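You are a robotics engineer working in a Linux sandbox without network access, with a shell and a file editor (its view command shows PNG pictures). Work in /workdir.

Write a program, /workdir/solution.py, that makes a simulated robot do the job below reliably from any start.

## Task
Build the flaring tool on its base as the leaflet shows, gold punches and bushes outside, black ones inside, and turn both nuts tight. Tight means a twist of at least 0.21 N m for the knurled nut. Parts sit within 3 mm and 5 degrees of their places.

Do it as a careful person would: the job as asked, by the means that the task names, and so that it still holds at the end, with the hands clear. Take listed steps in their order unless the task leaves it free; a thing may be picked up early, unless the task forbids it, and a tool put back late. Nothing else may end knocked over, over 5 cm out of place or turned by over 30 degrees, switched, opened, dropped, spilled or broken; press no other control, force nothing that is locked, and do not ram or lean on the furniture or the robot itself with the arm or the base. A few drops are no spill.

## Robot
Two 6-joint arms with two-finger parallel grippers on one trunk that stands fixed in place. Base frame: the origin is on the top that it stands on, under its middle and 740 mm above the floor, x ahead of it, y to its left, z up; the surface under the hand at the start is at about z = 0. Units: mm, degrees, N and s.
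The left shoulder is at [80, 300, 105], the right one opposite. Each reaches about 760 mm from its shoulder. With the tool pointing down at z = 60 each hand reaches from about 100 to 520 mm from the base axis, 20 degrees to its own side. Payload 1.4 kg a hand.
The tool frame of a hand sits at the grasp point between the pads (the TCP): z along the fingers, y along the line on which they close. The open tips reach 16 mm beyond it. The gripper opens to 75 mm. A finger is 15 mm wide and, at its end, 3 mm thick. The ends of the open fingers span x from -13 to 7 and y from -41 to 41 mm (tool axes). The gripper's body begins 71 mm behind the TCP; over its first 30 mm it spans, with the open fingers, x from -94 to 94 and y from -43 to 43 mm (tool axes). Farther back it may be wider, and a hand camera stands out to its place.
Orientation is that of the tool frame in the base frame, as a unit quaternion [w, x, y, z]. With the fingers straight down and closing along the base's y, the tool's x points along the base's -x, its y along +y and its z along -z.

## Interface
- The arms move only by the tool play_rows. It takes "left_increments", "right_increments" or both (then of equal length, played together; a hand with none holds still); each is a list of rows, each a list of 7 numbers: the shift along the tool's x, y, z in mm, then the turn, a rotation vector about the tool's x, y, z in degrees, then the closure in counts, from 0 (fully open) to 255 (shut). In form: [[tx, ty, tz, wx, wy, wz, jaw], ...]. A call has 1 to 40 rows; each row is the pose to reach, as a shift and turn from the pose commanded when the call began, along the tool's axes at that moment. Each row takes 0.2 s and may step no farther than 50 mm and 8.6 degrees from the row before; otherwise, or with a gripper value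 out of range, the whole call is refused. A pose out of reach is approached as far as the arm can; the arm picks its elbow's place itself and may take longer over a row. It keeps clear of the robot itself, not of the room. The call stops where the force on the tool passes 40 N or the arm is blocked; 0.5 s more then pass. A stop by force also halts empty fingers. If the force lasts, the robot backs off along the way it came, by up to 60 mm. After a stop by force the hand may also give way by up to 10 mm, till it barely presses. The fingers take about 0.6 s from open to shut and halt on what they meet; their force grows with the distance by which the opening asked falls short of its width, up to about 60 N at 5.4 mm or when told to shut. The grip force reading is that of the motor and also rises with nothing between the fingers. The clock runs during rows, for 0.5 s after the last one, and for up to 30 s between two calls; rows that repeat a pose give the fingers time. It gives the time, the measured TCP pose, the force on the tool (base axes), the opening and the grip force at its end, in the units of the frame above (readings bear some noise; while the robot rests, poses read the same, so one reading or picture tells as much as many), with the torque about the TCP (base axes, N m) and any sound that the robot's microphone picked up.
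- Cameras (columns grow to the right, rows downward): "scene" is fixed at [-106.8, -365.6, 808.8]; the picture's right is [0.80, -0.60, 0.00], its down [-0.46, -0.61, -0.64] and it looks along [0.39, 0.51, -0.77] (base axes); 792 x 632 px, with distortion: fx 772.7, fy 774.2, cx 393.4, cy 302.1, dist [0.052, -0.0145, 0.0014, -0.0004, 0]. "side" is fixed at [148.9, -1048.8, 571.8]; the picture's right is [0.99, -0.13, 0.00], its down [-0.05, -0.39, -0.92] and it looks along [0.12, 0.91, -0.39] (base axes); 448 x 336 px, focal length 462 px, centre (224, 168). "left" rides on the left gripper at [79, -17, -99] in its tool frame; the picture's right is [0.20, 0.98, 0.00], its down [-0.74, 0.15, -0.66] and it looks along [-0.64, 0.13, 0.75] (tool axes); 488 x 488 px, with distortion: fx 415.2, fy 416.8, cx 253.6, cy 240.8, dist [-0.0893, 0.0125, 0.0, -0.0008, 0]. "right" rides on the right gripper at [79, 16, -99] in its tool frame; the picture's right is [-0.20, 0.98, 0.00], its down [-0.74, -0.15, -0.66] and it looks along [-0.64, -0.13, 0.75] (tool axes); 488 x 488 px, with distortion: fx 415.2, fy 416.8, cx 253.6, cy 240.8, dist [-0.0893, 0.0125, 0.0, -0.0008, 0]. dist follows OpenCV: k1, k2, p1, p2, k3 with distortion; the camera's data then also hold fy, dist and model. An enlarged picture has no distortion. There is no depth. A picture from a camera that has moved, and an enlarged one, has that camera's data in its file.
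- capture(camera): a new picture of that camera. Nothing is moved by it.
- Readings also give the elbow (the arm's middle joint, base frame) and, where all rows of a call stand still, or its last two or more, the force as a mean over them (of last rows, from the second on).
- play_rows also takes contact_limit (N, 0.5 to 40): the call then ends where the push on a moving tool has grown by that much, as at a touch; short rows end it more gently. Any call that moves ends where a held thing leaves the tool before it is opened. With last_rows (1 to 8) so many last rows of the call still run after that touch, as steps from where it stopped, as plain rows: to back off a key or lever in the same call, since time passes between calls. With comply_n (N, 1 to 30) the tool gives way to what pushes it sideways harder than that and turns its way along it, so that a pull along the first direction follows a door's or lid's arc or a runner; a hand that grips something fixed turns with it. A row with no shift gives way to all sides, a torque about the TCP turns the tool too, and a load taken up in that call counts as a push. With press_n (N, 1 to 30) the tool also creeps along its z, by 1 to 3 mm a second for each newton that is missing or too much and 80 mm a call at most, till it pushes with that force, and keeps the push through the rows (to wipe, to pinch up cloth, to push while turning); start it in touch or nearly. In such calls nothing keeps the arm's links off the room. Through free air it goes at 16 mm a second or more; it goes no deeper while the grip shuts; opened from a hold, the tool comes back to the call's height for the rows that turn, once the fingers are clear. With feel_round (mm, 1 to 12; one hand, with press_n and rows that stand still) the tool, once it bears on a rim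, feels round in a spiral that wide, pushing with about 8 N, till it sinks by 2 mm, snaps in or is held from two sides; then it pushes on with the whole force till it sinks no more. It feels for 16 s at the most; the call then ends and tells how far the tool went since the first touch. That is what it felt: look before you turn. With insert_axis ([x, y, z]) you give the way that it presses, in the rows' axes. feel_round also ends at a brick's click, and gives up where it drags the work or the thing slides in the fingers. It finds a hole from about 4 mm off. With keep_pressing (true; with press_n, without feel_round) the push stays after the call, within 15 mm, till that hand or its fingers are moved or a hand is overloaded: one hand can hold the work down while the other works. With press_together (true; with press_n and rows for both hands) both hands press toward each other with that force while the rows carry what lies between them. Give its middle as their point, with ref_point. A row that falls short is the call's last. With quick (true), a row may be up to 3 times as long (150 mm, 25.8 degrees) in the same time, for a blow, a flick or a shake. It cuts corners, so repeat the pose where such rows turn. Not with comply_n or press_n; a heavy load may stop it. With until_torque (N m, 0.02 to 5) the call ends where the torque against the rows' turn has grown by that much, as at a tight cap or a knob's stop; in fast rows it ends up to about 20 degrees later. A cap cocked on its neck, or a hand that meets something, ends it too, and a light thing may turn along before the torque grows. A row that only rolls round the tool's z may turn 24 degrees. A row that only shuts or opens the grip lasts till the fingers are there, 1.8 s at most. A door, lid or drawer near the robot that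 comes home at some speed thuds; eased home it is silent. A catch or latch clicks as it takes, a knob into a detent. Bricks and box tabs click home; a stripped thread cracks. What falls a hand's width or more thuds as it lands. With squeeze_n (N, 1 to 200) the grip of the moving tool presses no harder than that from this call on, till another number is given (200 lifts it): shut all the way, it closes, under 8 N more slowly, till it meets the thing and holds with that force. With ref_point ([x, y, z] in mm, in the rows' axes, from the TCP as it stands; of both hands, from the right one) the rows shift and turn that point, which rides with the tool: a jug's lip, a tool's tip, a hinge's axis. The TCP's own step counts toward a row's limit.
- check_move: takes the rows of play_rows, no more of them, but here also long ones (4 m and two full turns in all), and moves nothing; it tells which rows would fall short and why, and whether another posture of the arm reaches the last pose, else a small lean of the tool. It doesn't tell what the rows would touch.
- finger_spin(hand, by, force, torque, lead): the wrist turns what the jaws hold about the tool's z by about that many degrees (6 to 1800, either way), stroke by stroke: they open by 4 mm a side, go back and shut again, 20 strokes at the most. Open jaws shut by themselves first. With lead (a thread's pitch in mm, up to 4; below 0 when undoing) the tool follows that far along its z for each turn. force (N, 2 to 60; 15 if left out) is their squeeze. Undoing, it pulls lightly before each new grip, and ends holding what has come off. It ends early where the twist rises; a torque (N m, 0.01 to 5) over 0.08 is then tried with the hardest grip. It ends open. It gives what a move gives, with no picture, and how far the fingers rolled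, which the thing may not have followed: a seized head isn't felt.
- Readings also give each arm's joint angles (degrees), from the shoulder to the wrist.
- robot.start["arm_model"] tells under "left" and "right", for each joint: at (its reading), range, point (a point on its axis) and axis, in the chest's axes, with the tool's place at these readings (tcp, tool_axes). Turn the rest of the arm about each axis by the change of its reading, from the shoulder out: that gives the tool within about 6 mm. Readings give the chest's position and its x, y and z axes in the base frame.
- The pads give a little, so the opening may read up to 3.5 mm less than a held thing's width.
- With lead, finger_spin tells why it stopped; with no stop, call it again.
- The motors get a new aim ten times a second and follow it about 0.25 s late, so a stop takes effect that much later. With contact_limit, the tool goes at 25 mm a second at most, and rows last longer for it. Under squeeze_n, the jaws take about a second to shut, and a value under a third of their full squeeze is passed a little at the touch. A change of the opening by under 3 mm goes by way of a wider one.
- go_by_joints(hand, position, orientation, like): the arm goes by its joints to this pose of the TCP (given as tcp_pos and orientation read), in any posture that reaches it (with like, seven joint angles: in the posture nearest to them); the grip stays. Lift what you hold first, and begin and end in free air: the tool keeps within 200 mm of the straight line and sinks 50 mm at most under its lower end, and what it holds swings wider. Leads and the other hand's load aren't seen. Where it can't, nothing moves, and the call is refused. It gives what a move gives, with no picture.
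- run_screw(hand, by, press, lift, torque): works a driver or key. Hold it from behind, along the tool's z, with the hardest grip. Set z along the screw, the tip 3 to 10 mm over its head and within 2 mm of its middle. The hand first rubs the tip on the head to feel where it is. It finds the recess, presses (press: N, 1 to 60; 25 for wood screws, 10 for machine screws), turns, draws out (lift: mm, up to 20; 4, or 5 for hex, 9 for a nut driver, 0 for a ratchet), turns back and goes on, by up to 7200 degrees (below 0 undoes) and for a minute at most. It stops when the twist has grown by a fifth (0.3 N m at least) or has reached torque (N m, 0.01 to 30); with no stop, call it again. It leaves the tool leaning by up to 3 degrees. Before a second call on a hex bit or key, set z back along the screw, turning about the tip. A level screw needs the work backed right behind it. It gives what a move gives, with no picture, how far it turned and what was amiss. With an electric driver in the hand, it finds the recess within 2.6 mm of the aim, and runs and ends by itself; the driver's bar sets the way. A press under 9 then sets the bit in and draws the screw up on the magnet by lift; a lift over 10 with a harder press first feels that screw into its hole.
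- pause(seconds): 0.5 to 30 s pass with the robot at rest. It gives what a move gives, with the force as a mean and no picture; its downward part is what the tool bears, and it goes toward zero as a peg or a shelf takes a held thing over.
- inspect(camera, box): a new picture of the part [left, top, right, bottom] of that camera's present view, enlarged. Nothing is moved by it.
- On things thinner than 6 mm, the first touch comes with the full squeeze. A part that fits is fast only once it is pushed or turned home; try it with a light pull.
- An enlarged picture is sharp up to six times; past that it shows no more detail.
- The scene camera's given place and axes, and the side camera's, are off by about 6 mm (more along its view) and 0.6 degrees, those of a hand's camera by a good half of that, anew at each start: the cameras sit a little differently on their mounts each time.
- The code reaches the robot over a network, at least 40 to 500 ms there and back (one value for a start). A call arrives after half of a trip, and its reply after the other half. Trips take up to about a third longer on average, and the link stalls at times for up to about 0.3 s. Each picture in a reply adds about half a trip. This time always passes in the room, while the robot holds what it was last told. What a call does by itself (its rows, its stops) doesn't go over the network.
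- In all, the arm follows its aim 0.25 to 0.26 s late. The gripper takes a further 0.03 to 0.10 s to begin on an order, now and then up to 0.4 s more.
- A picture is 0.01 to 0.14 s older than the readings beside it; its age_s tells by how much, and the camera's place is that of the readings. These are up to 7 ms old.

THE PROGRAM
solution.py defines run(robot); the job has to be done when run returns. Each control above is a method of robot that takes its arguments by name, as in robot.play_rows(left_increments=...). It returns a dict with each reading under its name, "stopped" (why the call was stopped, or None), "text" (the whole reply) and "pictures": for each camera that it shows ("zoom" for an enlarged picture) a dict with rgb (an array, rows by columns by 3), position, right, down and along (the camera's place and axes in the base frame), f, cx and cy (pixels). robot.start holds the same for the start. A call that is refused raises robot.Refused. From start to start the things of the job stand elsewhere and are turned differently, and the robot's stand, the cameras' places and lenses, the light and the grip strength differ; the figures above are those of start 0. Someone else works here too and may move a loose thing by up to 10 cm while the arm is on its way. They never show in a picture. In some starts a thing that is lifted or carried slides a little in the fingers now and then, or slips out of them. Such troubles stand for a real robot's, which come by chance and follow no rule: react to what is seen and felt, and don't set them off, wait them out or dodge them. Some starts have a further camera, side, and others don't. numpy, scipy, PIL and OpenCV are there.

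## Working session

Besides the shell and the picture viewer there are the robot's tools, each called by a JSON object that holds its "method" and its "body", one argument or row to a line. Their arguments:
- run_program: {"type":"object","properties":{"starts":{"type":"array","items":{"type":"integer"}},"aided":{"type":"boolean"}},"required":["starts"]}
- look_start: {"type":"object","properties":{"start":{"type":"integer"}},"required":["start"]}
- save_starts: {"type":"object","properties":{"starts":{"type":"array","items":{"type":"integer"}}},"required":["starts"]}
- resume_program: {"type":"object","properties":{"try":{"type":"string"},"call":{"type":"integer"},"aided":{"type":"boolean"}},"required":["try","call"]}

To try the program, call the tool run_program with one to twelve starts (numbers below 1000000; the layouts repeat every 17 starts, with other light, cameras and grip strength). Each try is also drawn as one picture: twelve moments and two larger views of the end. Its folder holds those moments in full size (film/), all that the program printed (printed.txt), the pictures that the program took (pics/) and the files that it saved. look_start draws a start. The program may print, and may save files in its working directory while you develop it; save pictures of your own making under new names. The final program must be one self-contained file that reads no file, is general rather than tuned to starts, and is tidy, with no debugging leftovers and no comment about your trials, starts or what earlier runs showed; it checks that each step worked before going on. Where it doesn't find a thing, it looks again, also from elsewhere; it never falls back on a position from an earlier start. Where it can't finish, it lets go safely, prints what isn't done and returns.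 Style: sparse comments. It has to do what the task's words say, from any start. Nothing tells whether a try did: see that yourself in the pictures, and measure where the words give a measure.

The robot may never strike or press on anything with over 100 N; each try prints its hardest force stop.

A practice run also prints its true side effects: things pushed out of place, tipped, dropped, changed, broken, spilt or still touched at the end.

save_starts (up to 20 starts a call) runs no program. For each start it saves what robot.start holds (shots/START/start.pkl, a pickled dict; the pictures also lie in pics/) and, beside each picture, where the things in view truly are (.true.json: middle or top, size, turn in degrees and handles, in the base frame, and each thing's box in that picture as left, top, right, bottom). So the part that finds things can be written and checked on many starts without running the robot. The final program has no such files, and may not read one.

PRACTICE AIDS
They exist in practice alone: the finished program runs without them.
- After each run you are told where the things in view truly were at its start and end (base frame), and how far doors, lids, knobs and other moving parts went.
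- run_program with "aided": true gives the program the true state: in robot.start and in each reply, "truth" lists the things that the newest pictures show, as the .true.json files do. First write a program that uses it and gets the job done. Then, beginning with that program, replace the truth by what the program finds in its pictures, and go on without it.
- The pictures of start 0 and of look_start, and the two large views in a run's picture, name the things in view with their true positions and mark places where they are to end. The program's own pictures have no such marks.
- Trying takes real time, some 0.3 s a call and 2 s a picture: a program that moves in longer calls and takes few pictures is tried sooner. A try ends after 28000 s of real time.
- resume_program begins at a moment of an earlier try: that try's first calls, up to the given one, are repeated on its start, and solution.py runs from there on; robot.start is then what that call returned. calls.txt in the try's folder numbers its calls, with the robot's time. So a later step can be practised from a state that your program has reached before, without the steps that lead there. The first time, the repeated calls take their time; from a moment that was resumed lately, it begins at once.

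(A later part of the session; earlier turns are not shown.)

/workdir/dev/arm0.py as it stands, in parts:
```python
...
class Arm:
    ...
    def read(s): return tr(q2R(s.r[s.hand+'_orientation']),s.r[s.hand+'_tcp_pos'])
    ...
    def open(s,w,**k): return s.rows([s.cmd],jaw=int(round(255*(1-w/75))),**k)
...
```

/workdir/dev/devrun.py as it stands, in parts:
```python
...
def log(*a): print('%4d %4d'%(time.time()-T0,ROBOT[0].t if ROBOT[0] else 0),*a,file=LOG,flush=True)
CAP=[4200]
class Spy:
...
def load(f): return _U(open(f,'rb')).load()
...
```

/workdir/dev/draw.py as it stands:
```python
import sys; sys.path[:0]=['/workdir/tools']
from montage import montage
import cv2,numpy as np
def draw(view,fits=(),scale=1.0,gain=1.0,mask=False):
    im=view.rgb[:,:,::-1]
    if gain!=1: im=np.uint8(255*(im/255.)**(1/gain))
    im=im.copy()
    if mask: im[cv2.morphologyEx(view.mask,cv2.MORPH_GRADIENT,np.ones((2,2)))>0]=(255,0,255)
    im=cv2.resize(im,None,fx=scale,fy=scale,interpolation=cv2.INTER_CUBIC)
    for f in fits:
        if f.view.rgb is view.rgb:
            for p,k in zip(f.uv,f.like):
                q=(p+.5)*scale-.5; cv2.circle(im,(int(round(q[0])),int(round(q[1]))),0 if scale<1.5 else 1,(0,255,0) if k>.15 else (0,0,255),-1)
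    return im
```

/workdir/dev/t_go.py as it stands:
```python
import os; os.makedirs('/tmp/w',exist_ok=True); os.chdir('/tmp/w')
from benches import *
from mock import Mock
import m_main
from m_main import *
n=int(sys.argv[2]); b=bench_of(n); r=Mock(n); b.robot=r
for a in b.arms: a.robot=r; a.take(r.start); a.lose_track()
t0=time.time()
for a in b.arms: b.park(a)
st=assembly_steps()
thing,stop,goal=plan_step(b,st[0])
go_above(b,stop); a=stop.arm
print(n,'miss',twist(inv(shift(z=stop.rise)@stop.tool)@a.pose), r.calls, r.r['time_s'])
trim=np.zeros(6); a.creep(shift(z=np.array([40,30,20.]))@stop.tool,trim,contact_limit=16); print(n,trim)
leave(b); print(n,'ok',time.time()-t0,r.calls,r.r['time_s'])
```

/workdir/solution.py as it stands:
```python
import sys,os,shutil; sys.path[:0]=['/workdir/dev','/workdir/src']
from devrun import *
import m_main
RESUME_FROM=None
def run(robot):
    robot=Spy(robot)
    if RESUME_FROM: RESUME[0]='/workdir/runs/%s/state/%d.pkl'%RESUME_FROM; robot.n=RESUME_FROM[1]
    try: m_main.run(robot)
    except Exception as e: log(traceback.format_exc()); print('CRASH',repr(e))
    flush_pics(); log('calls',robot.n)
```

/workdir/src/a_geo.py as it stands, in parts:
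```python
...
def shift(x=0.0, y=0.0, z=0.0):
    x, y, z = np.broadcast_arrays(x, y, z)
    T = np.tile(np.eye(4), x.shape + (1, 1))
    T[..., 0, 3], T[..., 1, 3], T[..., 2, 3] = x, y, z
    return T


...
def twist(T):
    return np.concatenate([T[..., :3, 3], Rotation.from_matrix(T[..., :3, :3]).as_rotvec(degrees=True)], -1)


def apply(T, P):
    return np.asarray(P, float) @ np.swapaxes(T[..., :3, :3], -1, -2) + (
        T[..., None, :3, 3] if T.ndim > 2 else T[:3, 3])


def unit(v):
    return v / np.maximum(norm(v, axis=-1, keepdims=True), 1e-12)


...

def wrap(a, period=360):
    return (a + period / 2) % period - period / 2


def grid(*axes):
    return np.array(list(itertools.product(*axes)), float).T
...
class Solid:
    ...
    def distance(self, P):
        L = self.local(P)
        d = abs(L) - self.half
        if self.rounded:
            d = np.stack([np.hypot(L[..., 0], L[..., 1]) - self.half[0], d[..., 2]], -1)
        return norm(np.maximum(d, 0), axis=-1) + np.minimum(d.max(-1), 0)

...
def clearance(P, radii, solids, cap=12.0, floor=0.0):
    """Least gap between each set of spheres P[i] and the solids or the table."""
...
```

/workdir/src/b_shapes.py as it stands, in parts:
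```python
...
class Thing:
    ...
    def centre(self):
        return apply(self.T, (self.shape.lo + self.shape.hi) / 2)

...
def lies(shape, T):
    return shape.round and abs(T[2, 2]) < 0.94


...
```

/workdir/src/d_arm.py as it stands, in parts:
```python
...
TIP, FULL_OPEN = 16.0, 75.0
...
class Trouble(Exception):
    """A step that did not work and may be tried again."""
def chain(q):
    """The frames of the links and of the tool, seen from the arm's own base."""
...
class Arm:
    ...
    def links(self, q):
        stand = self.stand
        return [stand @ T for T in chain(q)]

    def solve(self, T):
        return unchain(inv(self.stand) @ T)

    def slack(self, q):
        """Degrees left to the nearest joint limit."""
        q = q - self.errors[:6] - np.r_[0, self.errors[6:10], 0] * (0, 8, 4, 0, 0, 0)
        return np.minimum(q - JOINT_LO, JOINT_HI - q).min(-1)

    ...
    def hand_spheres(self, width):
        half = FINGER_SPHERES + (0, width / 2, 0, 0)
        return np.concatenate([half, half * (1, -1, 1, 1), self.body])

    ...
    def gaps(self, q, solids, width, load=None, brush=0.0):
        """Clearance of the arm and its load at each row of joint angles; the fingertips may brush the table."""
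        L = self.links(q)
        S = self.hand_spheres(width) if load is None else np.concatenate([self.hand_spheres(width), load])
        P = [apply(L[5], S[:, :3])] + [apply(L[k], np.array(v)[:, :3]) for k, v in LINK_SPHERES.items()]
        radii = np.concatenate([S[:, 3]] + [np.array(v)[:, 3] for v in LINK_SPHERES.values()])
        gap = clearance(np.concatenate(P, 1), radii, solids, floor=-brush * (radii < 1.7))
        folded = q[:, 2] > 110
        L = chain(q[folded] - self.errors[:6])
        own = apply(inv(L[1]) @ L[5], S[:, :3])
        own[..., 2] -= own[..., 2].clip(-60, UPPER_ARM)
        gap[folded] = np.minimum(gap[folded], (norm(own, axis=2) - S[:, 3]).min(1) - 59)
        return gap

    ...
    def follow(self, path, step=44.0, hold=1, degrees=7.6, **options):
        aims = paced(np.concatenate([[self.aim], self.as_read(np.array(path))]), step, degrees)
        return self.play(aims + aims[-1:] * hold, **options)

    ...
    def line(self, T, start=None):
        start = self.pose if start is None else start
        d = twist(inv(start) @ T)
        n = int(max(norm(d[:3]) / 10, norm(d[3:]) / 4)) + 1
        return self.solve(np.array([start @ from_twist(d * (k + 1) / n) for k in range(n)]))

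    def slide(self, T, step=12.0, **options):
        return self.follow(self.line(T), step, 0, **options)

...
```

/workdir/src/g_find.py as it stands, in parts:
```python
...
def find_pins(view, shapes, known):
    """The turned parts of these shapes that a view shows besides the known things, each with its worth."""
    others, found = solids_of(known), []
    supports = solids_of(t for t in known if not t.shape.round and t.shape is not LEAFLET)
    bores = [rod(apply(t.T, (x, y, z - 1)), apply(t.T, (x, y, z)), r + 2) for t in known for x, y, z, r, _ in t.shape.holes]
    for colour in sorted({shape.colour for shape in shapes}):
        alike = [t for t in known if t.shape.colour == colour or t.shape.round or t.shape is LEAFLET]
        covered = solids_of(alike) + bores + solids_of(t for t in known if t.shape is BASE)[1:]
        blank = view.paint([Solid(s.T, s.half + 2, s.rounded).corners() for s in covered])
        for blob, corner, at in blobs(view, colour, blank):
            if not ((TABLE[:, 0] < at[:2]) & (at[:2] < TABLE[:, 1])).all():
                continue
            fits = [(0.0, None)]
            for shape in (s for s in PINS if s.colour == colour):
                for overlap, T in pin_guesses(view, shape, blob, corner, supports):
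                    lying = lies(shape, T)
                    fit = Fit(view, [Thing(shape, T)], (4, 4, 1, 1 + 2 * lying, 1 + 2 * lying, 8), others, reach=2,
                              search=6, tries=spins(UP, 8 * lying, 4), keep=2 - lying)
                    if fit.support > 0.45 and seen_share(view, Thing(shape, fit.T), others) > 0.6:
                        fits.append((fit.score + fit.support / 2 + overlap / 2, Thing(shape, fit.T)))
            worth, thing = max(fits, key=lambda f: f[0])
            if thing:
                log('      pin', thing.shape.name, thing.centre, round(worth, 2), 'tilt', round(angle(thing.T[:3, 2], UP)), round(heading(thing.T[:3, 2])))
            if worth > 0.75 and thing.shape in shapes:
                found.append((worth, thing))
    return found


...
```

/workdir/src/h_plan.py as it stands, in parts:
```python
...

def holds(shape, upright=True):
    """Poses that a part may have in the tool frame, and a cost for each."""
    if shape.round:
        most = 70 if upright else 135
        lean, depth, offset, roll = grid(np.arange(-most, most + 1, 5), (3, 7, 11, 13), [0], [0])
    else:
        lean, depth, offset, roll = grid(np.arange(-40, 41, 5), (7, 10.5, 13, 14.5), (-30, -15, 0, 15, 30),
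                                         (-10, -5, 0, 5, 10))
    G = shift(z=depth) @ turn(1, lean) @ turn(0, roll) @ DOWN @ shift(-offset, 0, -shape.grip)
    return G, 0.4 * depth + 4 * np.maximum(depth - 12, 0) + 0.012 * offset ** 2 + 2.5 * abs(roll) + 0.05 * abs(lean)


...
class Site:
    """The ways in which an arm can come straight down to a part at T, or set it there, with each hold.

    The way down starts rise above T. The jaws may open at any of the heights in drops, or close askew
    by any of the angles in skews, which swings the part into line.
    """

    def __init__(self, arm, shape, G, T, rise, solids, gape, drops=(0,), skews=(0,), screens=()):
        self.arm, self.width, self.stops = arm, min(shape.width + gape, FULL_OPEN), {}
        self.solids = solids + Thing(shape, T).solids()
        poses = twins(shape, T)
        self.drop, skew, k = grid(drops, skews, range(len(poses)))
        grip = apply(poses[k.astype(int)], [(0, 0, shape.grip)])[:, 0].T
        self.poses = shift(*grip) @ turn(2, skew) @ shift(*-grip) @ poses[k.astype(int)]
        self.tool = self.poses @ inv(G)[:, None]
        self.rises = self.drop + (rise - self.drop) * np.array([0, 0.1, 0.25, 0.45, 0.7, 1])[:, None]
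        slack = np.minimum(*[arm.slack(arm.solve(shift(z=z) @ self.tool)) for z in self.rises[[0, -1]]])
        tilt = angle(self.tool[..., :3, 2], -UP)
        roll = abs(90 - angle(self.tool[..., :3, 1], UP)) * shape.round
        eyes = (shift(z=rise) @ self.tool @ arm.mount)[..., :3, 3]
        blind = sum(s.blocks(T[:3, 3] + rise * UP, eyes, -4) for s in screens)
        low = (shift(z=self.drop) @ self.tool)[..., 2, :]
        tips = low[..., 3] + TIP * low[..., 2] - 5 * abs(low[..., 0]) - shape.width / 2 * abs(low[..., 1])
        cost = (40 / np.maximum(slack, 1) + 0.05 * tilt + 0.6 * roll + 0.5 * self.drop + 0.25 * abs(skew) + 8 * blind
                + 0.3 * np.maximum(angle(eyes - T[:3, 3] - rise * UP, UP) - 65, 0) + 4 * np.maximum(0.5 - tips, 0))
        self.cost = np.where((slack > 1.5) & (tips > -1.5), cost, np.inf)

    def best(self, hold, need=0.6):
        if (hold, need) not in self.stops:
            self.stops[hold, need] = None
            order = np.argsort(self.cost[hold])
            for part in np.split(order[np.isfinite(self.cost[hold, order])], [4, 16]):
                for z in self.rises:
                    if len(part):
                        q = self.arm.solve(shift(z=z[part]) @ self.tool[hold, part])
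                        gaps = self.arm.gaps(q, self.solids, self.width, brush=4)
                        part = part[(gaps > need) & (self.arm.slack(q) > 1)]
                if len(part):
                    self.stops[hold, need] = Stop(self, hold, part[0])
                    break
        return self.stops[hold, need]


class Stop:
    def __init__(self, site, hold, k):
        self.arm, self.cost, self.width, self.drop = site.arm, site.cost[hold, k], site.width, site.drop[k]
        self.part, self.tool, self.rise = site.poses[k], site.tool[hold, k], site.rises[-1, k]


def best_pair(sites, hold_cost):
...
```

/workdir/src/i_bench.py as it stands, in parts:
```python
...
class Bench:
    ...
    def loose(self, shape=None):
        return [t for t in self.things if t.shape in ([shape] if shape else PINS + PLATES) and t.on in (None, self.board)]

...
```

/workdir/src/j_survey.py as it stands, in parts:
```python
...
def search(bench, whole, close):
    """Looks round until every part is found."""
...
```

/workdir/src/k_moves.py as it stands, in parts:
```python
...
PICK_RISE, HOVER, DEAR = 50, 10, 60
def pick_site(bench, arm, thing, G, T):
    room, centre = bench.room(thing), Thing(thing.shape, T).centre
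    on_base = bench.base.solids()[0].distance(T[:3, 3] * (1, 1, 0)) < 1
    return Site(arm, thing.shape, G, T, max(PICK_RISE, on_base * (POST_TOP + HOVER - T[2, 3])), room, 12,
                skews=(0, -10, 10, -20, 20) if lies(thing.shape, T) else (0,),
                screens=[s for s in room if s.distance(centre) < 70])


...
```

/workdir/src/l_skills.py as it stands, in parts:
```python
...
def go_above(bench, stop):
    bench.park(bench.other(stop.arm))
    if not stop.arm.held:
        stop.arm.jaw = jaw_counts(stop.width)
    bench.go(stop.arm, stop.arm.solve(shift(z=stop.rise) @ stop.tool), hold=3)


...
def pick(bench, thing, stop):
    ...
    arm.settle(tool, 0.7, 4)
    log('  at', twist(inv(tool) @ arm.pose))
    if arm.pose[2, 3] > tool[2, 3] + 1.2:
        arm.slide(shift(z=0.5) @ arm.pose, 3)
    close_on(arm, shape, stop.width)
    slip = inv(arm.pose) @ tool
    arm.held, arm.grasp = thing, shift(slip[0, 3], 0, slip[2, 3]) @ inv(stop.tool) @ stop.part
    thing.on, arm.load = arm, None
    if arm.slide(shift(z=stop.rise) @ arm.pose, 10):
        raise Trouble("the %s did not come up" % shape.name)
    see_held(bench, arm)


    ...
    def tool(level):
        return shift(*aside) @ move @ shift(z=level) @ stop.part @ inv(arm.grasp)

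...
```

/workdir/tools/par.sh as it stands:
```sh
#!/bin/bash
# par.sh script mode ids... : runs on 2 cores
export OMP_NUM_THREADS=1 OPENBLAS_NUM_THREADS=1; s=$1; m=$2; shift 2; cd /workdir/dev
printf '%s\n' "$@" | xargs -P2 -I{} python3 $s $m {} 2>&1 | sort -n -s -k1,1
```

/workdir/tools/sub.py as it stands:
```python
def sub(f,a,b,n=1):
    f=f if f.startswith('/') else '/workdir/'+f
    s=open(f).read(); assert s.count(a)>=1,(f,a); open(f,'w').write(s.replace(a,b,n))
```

```bash
cd /workdir/dev; cat > t_58b.py <<'E'
from benches import *
from m_main import *
b=load('/workdir/runs/031_start58/state/984.pkl')
thing=[t for t in b.loose() if 'punch' in t.shape.name][0]; arm=b.arms[0]
print(thing.T, arm.errors[:10])
G,cost=holds(thing.shape,False)
site=pick_site(b,arm,thing,G,thing.T)
def own(q,width):
    S=arm.hand_spheres(width); L=chain(q-arm.errors[:6]); o=apply(inv(L[1])@L[5],S[:,:3]); z=o[...,2].copy(); o[...,2]-=o[...,2].clip(-60,UPPER_ARM)
    d=norm(o,axis=2)-S[:,3]; k=d.argmin(1); return d.min(1),S[k],z[np.arange(len(k)),k]
H,K=np.nonzero(np.isfinite(site.cost)); print(len(H))
rows=[]
for h,k in zip(H,K):
    q=arm.solve(shift(z=np.array([0,12,25,50.]))@site.tool[h,k]); d,S,z=own(q,site.width)
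    L=arm.links(q); Sp=arm.hand_spheres(site.width)
    P=[apply(L[5],Sp[:,:3])]+[apply(L[j],np.array(v)[:,:3]) for j,v in LINK_SPHERES.items()]
    radii=np.concatenate([Sp[:,3]]+[np.array(v)[:,3] for v in LINK_SPHERES.values()])
    g=clearance(np.concatenate(P,1),radii,site.solids,floor=-4*(radii<1.7))
    rows.append((d.min(),g.min(),site.cost[h,k]+cost[h],d,S[d.argmin()],z[d.argmin()],q[0],twist(G[h]@shift(z=thing.shape.grip)@DOWN)))
rows.sort(key=lambda r:-r[0])
for r in [r for r in rows if r[1]>0.6][:14]: print(*[np.round(x,1) for x in r])
print('--- blocked')
for r in rows[:5]: print(*[np.round(x,1) for x in r])
E
python3 t_58b.py; grep -n "== gold punch" -A8 ../runs/031_start58/log.txt | tail -12 | cut -c1-200; grep -rh "robot's body" ../runs/*/log.txt | cut -c1-60,150-400 | awk '{print}' | sort | uniq | head -30
```

```text
[[ -0.1   0.2  -1.  155.2]
 [ -0.   -1.   -0.2 379.7]
 [ -1.    0.    0.1   2.4]
 [  0.    0.    0.    1. ]] [-1.8  0.   0.2 -2.9  0.8  1.2  0.   0.   0.6  0.5]
1663
56.3 0.8 52.7 [68.9 63.8 60.4 56.3] [  5.5 -14.9  15.6   0.4] -30.1 [ 28.8  11.  134.6  68.6  -1.6  39.6] [   0.    0.   13.   -0. -110.   -0.]
56.1 0.8 50.8 [61.7 61.8 60.8 56.1] [  5.5 -14.9  15.6   0.4] -29.0 [ 34.6  11.9 133.4  68.8   0.7  36.1] [   0.    0.   13.   -0. -110.   -0.]
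55.0 1.8 41.4 [60.1 60.7 58.  55. ] [  5.5 -14.9  15.6   0.4] -34.2 [ 25.9   8.1 136.4  66.9  -3.8  35.6] [   0.    0.   13.   -0. -110.   -0.]
53.8 0.8 47.9 [53.8 53.8 54.2 56.1] [  87.  -18. -107.   21.] 69.3 [ 40.4  12.4 132.7  68.9   2.9  32.6] [   0.    0.   13.   -0. -110.   -0.]
52.9 1.1 46.5 [63.8 58.7 55.5 52.9] [  5.5 -14.9  15.6   0.4] -34.5 [ 31.5   6.6 136.2  67.5   0.2  41.9] [   0.    0.   13.   -0. -105.   -0.]
52.8 1.1 43.6 [61.  59.2 55.9 52.8] [  5.5 -14.9  15.6   0.4] -33.9 [ 37.1   7.4 135.3  67.5   2.3  38.1] [   0.    0.   13.   -0. -105.   -0.]
52.7 1.9 39.4 [52.7 53.1 54.  54.7] [  87.  -18. -107.   21.] 66.5 [ 31.7   9.2 135.1  67.3  -1.7  31.9] [   0.    0.   13.   -0. -110.   -0.]
51.9 1.1 40.3 [51.9 52.3 53.2 53.7] [  87.  -18. -107.   21.] 61.0 [ 42.7   7.7 134.8  67.4   4.5  34.2] [   0.    0.   13.   -0. -105.   -0.]
51.2 2.0 38.6 [60.4 56.  52.6 51.2] [  5.5 -14.9  15.6   0.4] -38.8 [ 28.5   3.3 138.2  65.8  -2.   38.1] [   0.    0.   13.   -0. -105.   -0.]
50.9 2.2 36.0 [52.  52.8 52.8 50.9] [  5.5 -14.9  15.6   0.4] -38.1 [ 34.    4.3 137.   66.   -0.1  34. ] [   0.    0.   13.   -0. -105.   -0.]
50.5 1.7 35.3 [50.5 51.3 52.6 54.2] [  87.  -18. -107.   21.] 62.8 [ 22.9   5.4 138.2  65.4  -6.1  31.4] [   0.    0.   13.   -0. -110.   -0.]
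50.2 0.7 40.2 [56.9 54.7 51.4 50.2] [  5.5 -14.9  15.6   0.4] -38.4 [ 51.4   2.4 137.1  66.6  10.5  42.2] [  0.   0.  13.  -0. -95.  -0.]
50.2 0.7 37.9 [50.2 50.6 51.5 54.2] [  87.  -18. -107.   21.] 69.5 [ 20.8  10.6 136.3  66.7  -7.6  29.2] [   0.    0.   13.   -0. -115.   -0.]
50.1 1.5 36.3 [50.1 50.9 51.8 50.3] [  87.  -18. -107.   21.] 52.9 [ 45.3   3.1 136.8  66.1   6.2  36.1] [   0.    0.   13.   -0. -100.   -0.]
--- blocked
66.0 -212.1 58.2 [103.9  94.4  84.3  66. ] [  87.  -18. -107.   21.] -13.4 [-84.9 106.2 127.4  74.4 -33.6 -58.1] [  0.   0.  13.   0. -45.   0.]
64.5 -211.6 53.7 [102.9  93.4  83.1  64.5] [  87.  -18. -107.   21.] -16.0 [-83.7 106.3 127.7  74.4 -34.5 -59. ] [  0.   0.  11.   0. -45.   0.]
61.7 -194.6 57.5 [95.9 86.9 77.5 61.7] [  87.  -18. -107.   21.] -8.4 [-98.1 101.6 131.   67.6 -26.6 -47.9] [  0.   0.  13.   0. -40.   0.]
61.4 -210.6 53.0 [101.   91.1  80.6  61.4] [  87.  -18. -107.   21.] -21.2 [-81.1 106.7 128.2  74.7 -36.5 -61.1] [  0.   0.   7.   0. -45.   0.]
60.5 -194.0 50.4 [95.  86.  76.5 60.5] [  87.  -18. -107.   21.] -11.0 [-97.2 101.7 131.4  67.4 -27.4 -48.4] [  0.   0.  11.   0. -40.   0.]
632-1413 1103   place 10.291964459032851 10.0 [-17.    4.2 133.8  36.4  54.9 -97.9]
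633-1422 1110    fit#816 gold punch    sup 0.91 sc 0.51 n 185 [ 0.1  0.  -0.1 -0.1  0.1 -0.1] [0.3 0.1 0.4]
--
742:1912 1315 == gold punch left [135.8 375.9   4.9] [230.  -75.    2.5] 20 [   0.    0.   13.   -0. -100.    0.]
743-1925 1332    fit#987 gold punch    sup 0.78 sc 0.34 n 179 [ 0.   1.2 -0.2  0.1 -0.3 -0.7] [0.2 0.1 0.6]
744-1925 1332   colour gold punch [np.float64(0.94), np.float64(0.0)]
745-1926 1333    fit#989 gold punch    sup 0.83 sc 0.39 n 298 [-0.   0.1 -0.2  0.  -0.3  0.1] [0.2 0.1 0.5]
746-1930 1339   at [ 0.8 -2.9  0.   0.6 -0.2 -0.6]
747-1933 1341   grip 10.5
748-1934 1342    TEXT 997 left hand out of reach, approached as far as the arm can: row 3 (row 3: the arm would meet the robot's body; short by 8.0 mm and 0.0 degrees) | left joints allow a turn about
749-1934 1342 SETBACK the gold punch did not come up
750-1937 1344    TEXT 999 left hand out of reach, approached as far as the arm can: row 1 (row 1: the arm would meet the robot's body; short by 4.0 mm and 0.0 degrees) | left joints allow a turn about
  51    0 ["left hand out of reach, approached as far as thegrees)"] None 48.8 [  0.2 -21.9 132.7  69.7  -0.    0.2] [125.9   0.6 -25.5]
  75  139    TEXT 53 left hand out of reach, approached as fand 7.0 degrees) | left joints allow a turn about the tool's z of: [60.0, 0.0] [87.8, -53.9, 0.0, 139.6, 61.8, 113.1, -24.2] [-43.6, -35.1, 0.0, 130.1, 64.8, 90.4, 2.4]
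 174  284    TEXT 133 right hand out of reach, approached asnd 6.0 degrees) | right joints allow a turn about the tool's z of: [120.0, -110.0] [-49.4, -35.2, 0.0, 131.3, 69.3, 92.2, -1.2] [-41.6, -36.8, 0.0, 132.1, 65.1, 87.4, -7.0]
 174  286    TEXT 134 right hand out of reach, approached asand 4.0 degrees) | right joints allow a turn about the tool's z of: [120.0, -110.0] [-49.4, -35.2, 0.0, 131.3, 69.3, 92.2, -1.2] [-41.6, -36.8, 0.0, 132.1, 65.1, 87.4, -7.0]
1934 1342    TEXT 997 left hand out of reach, approached as d 0.0 degrees) | left joints allow a turn about the tool's z of: [0.0, 0.0] [-38.7, -2.1, 0.0, 138.1, 70.2, 89.7, -35.4] [-39.6, -37.8, 0.0, 115.7, 71.8, 90.9, 2.5]
1937 1344    TEXT 999 left hand out of reach, approached as d 0.0 degrees) | left joints allow a turn about the tool's z of: [0.0, 0.0] [-38.6, -2.3, 0.0, 138.0, 70.4, 89.6, -35.4] [-39.6, -37.8, 0.0, 115.7, 71.8, 90.9, 2.5]
1945 1349    TEXT 1002 left hand out of reach, approached asnd 0.0 degrees) | left joints allow a turn about the tool's z of: [0.0, 0.0] [-38.6, -2.3, 0.0, 138.0, 70.4, 89.6, -35.4] [-39.6, -37.8, 0.0, 115.7, 71.8, 90.9, 2.5]
1950 1352    TEXT 1005 left hand out of reach, approached asnd 0.0 degrees) | left joints allow a turn about the tool's z of: [0.0, 0.0] [-38.6, -2.3, 0.0, 138.0, 70.4, 89.6, -35.4] [-39.6, -37.8, 0.0, 115.7, 71.8, 90.9, 2.5]
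1957 1356    TEXT 1008 left hand out of reach, approached asnd 0.0 degrees) | left joints allow a turn about the tool's z of: [0.0, 0.0] [-38.6, -2.3, 0.0, 137.9, 70.4, 89.6, -35.4] [-39.6, -37.8, 0.0, 115.7, 71.8, 90.9, 2.5]
1963 1360    TEXT 1011 left hand out of reach, approached asnd 0.0 degrees) | left joints allow a turn about the tool's z of: [0.0, 0.0] [-38.6, -2.3, 0.0, 137.9, 70.4, 89.6, -35.4] [-39.6, -37.8, 0.0, 115.7, 71.8, 90.9, 2.6]
1968 1364    TEXT 1014 left hand out of reach, approached asnd 0.0 degrees) | left joints allow a turn about the tool's z of: [0.0, 0.0] [-38.6, -2.3, 0.0, 137.9, 70.4, 89.6, -35.4] [-39.6, -37.8, 0.0, 115.7, 71.8, 90.9, 2.6]
1973 1367    TEXT 1017 left hand out of reach, approached asnd 0.0 degrees) | left joints allow a turn about the tool's z of: [0.0, 0.0] [-38.6, -2.3, 0.0, 137.9, 70.5, 89.6, -35.4] [-39.6, -37.8, 0.0, 115.7, 71.8, 90.9, 2.6]
1981 1371    TEXT 1020 left hand out of reach, approached asnd 0.0 degrees) | left joints allow a turn about the tool's z of: [0.0, 0.0] [-38.6, -2.3, 0.0, 137.9, 70.5, 89.6, -35.4] [-39.6, -37.8, 0.0, 115.7, 71.9, 90.9, 2.6]
1986 1375    TEXT 1023 left hand out of reach, approached asnd 0.0 degrees) | left joints allow a turn about the tool's z of: [0.0, 0.0] [-38.6, -2.3, 0.0, 137.9, 70.5, 89.6, -35.4] [-39.6, -37.8, 0.0, 115.7, 71.9, 90.9, 2.6]
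```

```bash
cd /workdir; PYTHONPATH=tools python3 - <<'E'
from sub import sub
sub('src/h_plan.py','''    The way down starts rise above T. The jaws may open at any of the heights in drops, or close askew
    by any of the angles in skews, which swings the part into line.
    """

    def __init__(self, arm, shape, G, T, rise, solids, gape, drops=(0,), skews=(0,), screens=()):
        self.arm, self.width, self.stops = arm, min(shape.width + gape, FULL_OPEN), {}
''','''    The way down starts rise above T; its upper part may veer aside. The jaws may open at any of the heights
    in drops, or close askew by any of the angles in skews, which swings the part into line.
    """

    def __init__(self, arm, shape, G, T, rise, solids, gape, drops=(0,), skews=(0,), screens=(), veer=(0, 0)):
        self.arm, self.width, self.veer, self.stops = arm, min(shape.width + gape, FULL_OPEN), veer, {}
''')
sub('src/h_plan.py','arm.slack(arm.solve(shift(z=z) @ self.tool))','arm.slack(arm.solve(self.lift(z) @ self.tool))')
sub('src/h_plan.py','eyes = (shift(z=rise) @ self.tool @ arm.mount)','eyes = (self.lift(rise) @ self.tool @ arm.mount)')
sub('src/h_plan.py','''    def best(self, hold, need=0.6):''','''    def lift(self, z):
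        return shift(*np.multiply.outer(self.veer, np.maximum(z - STRAIGHT, 0)), z)

    def best(self, hold, need=0.6):''')
sub('src/h_plan.py','self.arm.solve(shift(z=z[part]) @ self.tool[hold, part])','self.arm.solve(self.lift(z[part]) @ self.tool[hold, part])')
sub('src/h_plan.py','''site.tool[hold, k], site.rises[-1, k]
''','''site.tool[hold, k], site.rises[-1, k]
        self.lift = site.lift(self.rise)
''')
sub('src/h_plan.py','''def holds(shape, upright=True):''','''STRAIGHT = 20


def holds(shape, upright=True):''')
sub('src/k_moves.py','''    return Site(arm, thing.shape, G, T, max(PICK_RISE, on_base * (POST_TOP + HOVER - T[2, 3])), room, 12,
                skews=(0, -10, 10, -20, 20) if lies(thing.shape, T) else (0,),
                screens=[s for s in room if s.distance(centre) < 70])''','''    out = centre[:2] - arm.axis[:2]
    return Site(arm, thing.shape, G, T, max(PICK_RISE, on_base * (POST_TOP + HOVER - T[2, 3])), room, 12,
                skews=(0, -10, 10, -20, 20) if lies(thing.shape, T) else (0,),
                screens=[s for s in room if s.distance(centre) < 70], veer=unit(out) * (norm(out) < 135 and not on_base))''')
sub('src/l_skills.py','stop.arm.solve(shift(z=stop.rise) @ stop.tool), hold=3)','stop.arm.solve(stop.lift @ stop.tool), hold=3)')
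sub('src/l_skills.py','''    if arm.slide(shift(z=stop.rise) @ arm.pose, 10):
        raise Trouble("the %s did not come up"''','''    free = shift(z=STRAIGHT) @ arm.pose
    if arm.follow([*arm.line(free), *arm.line(stop.lift @ arm.pose, free)], 10, 0):
        raise Trouble("the %s did not come up"''')
sub('src/d_arm.py','.min(1) - 59)','.min(1) - 57)')
E
cd dev; python3 t_58.py; cd ..; time tools/par.sh t_plan.py all 5 7 15 14 | cut -c1-900
```

```text
[('nut', array([482.3, 289.1,  43. ])), ('nut', array([487.7, 445. ,  43. ])), ('backing plate', array([ 506.1, -237.5,   27.5])), ('gold punch', array([135.8, 375.9,   4.9]))]
gold punch [135.8 375.9   4.9] left 27.75415742077476 [[  0.1   0.    1.  205. ]
 [  0.    1.    0.  -75. ]
 [ -1.    0.    0.1   2.5]
 [  0.    0.    0.    1. ]] [ 25.9   8.1 136.4  66.9  -3.8  35.6] [  -0.   -0.   13.   -0. -110.   -0.] 6.227648496627808
0 [1.9]
10 [3.6]
25 [1.]
50 [-2.]
5 drag r lean -20 (272,43,176)>(160,-42,-139) 144>25 awk 25 t0 l240 r245 do:L0/2/2 do:L-40/3/3 dipl:R-10/2/4 blbu:L0/2/2 blbu:L-5/2/2 gobu:L0/2/2 gobu:L0/2/2 co:L15/3/4 co:L15/3/9 sp:L-20/2/3 sp:L-20/2/3 pupl:R-10/2/3 gopu:L-50/8/7 blpu:R55/20/8 gopu:L50/32/10 [blpu:L-95/2 (141,108,-134)>(330,50,59) t8] blpu:L-70/2/18 bapl:R-10/4/3 nu:L-10/4/3 nu:L-15/2/3
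7 clear gold punch 14 drag l lean -25 (457,50,97)>(211,41,-171) 643>35 awk 35 t4 l95 l240 do:L0/5/2 do:L0/2/2 dipl:R-10/3/4 blbu:L-10/2/2 blbu:L-10/2/2 gobu:L-10/2/2 gobu:L-10/2/2 co:L15/3/9 co:L-20/2/13 sp:L-25/2/3 sp:L-25/2/3 pupl:R-15/3/3 blpu:L50/8/8 gopu:L55/10/9 [blpu:L-100/8 (474,209,42)>(230,-75,0) t6] blpu:R-65/4/12 [gopu:L110/27 (157,379,-168)>(205,-75,0) t5] gopu:R-65/4/13 bapl:R-15/4/3 nu:L-20/2/3 nu:L-25/2/3
14 awk 0 t0 l240 l240 do:L0/2/2 do:L0/2/2 dipl:R-10/2/4 blbu:L0/2/2 blbu:L0/2/3 gobu:L0/2/2 gobu:L0/2/2 co:L15/3/8 co:L15/3/4 sp:L-20/2/3 sp:L-20/2/3 pupl:R-15/2/3 gopu:L-75/5/18 blpu:L-80/7/23 [blpu:L70/16 (625,371,-110)>(330,450,150) t5] blpu:L-50/6/9 [gopu:L85/7 (550,353,-73)>(355,450,150) t9] gopu:L-50/7/9 bapl:R-20/4/3 nu:L-10/3/3 nu:L-10/3/3
15 clear punch plate 8 clear die plate 7 drag l lean -20 (454,166,-85)>(249,-3,-148) 506>94 drag l lean -20 (249,-3,-148)>(244,16,-125) 94>0 awk 0 t9 l235 r240 do:L0/2/2 do:L0/2/2 dipl:R-10/2/4 blbu:L10/5/4 gobu:L0/3/2 gobu:L0/3/2 [blbu:L20/9 (158,296,-5)>(155,50,0) t8] blbu:L-5/2/5 co:L15/3/4 co:L15/3/7 sp:L-20/2/3 sp:L-20/2/3 pupl:L10/2/5 blpu:L-50/8/9 blpu:R60/3/10 gopu:L40/11/6 gopu:L-50/13/9 bapl:R-30/11/3 nu:L-10/2/3 nu:L-10/2/4
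real	0m54.508s
user	1m44.194s
sys	0m2.269s
```

```bash
cd /workdir; PYTHONPATH=tools python3 - <<'E'
from sub import sub
sub('src/g_find.py','''            if thing:
                log(''','''            thing and log(''')
E
cat > tools/build.py <<'E'
"""build.py OUT : joins src/ into one file without the dev lines"""
import glob,re,sys,ast
HEAD='''"""Builds the flaring tool with two arms.

The parts are found by laying their edge models on the pictures. Each arm is first calibrated against the base
and the parts block. Every part is then picked, measured in the fingers, fitted under the hand's camera and
checked in its place; at the end the nuts are turned down in turns until they stop.
"""
'''
out=[HEAD]
for f in sorted(glob.glob('/workdir/src/[a-m]_*.py')):
    lines=[l for l in open(f).read().split('\n') if not re.match(r'from \w+ import \*|\s*(\w+ and )?(log|checkpoint)\(|\s*bench.steps = steps;',l)]
    out.append('\n'.join(lines).strip('\n')+'\n\n')
s='\n'.join(out).rstrip('\n')+'\n'
tree=ast.parse(s)
assert not re.search(r'(?<![.\w])(log|checkpoint|resumed|open)\(',s)
open(sys.argv[1],'w').write(s)
print(len(s.split('\n')),'lines; long:',[i+1 for i,l in enumerate(s.split('\n')) if len(l)>125])
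names=[n.name for n in ast.walk(tree) if isinstance(n,(ast.FunctionDef,ast.ClassDef))]+[t.id for n in tree.body if isinstance(n,ast.Assign) for x in n.targets for t in ast.walk(x) if isinstance(t,ast.Name)]
print('unused:',[n for n in names if len(re.findall(r'\b%s\b'%n,s))<2 and n not in('run',)])
top=[n.name for n in tree.body if isinstance(n,(ast.FunctionDef,ast.ClassDef))]+[t.id for n in tree.body if isinstance(n,ast.Assign) for x in n.targets for t in ast.walk(x) if isinstance(t,ast.Name)]
print('twice:',sorted({n for n in top if top.count(n)>1}))
E
python3 tools/build.py /workdir/dev/built.py; cd dev; python3 -c "import built"; cd ..; time tools/par.sh t_go.py x 0 3 | tail -12 | cut -c1-250; ls runs | tail -22; cat solution.py | head -3
```

```text
2326 lines; long: [261, 1822, 1838, 2295]
unused: ['wrap']
twice: []
0 miss [-0. -0.  0. -0.  0. -0.] 3 8.100000000000001
0 [-0.  0. -0.  0. -0.  0.]
0 ok 0.9864931106567383 11 19.500000000000007
3 miss [ 0.  0. -0.  0.  0. -0.] 3 8.3
3 [-0. -0.  0. -0. -0. -0.]
3 ok 0.5910775661468506 11 19.900000000000002
028_start26
028_start30
028_start31
028_start32
028_start33
029_start34
029_start35
029_start36
029_start37
029_start42
029_start48
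030_start1
030_start13
030_start30
031_start51
031_start52
031_start53
031_start54
031_start55
031_start56
031_start57
031_start58
import sys,os,shutil; sys.path[:0]=['/workdir/dev','/workdir/src']
from devrun import *
import m_main
real	0m1.618s
user	0m2.692s
sys	0m0.089s
```

```bash
cd /workdir; PYTHONPATH=tools python3 - <<'E'
from sub import sub
sub('src/a_geo.py','''def wrap(a, period=360):
    return (a + period / 2) % period - period / 2


''','')
sub('dev/devrun.py','CAP=[4200]','CAP=[4500]')
E
grep -n "wrap(" dev/devrun.py dev/truth.py dev/draw.py dev/benches.py; cp -r src old/src_032
```

```text
(no output)
```

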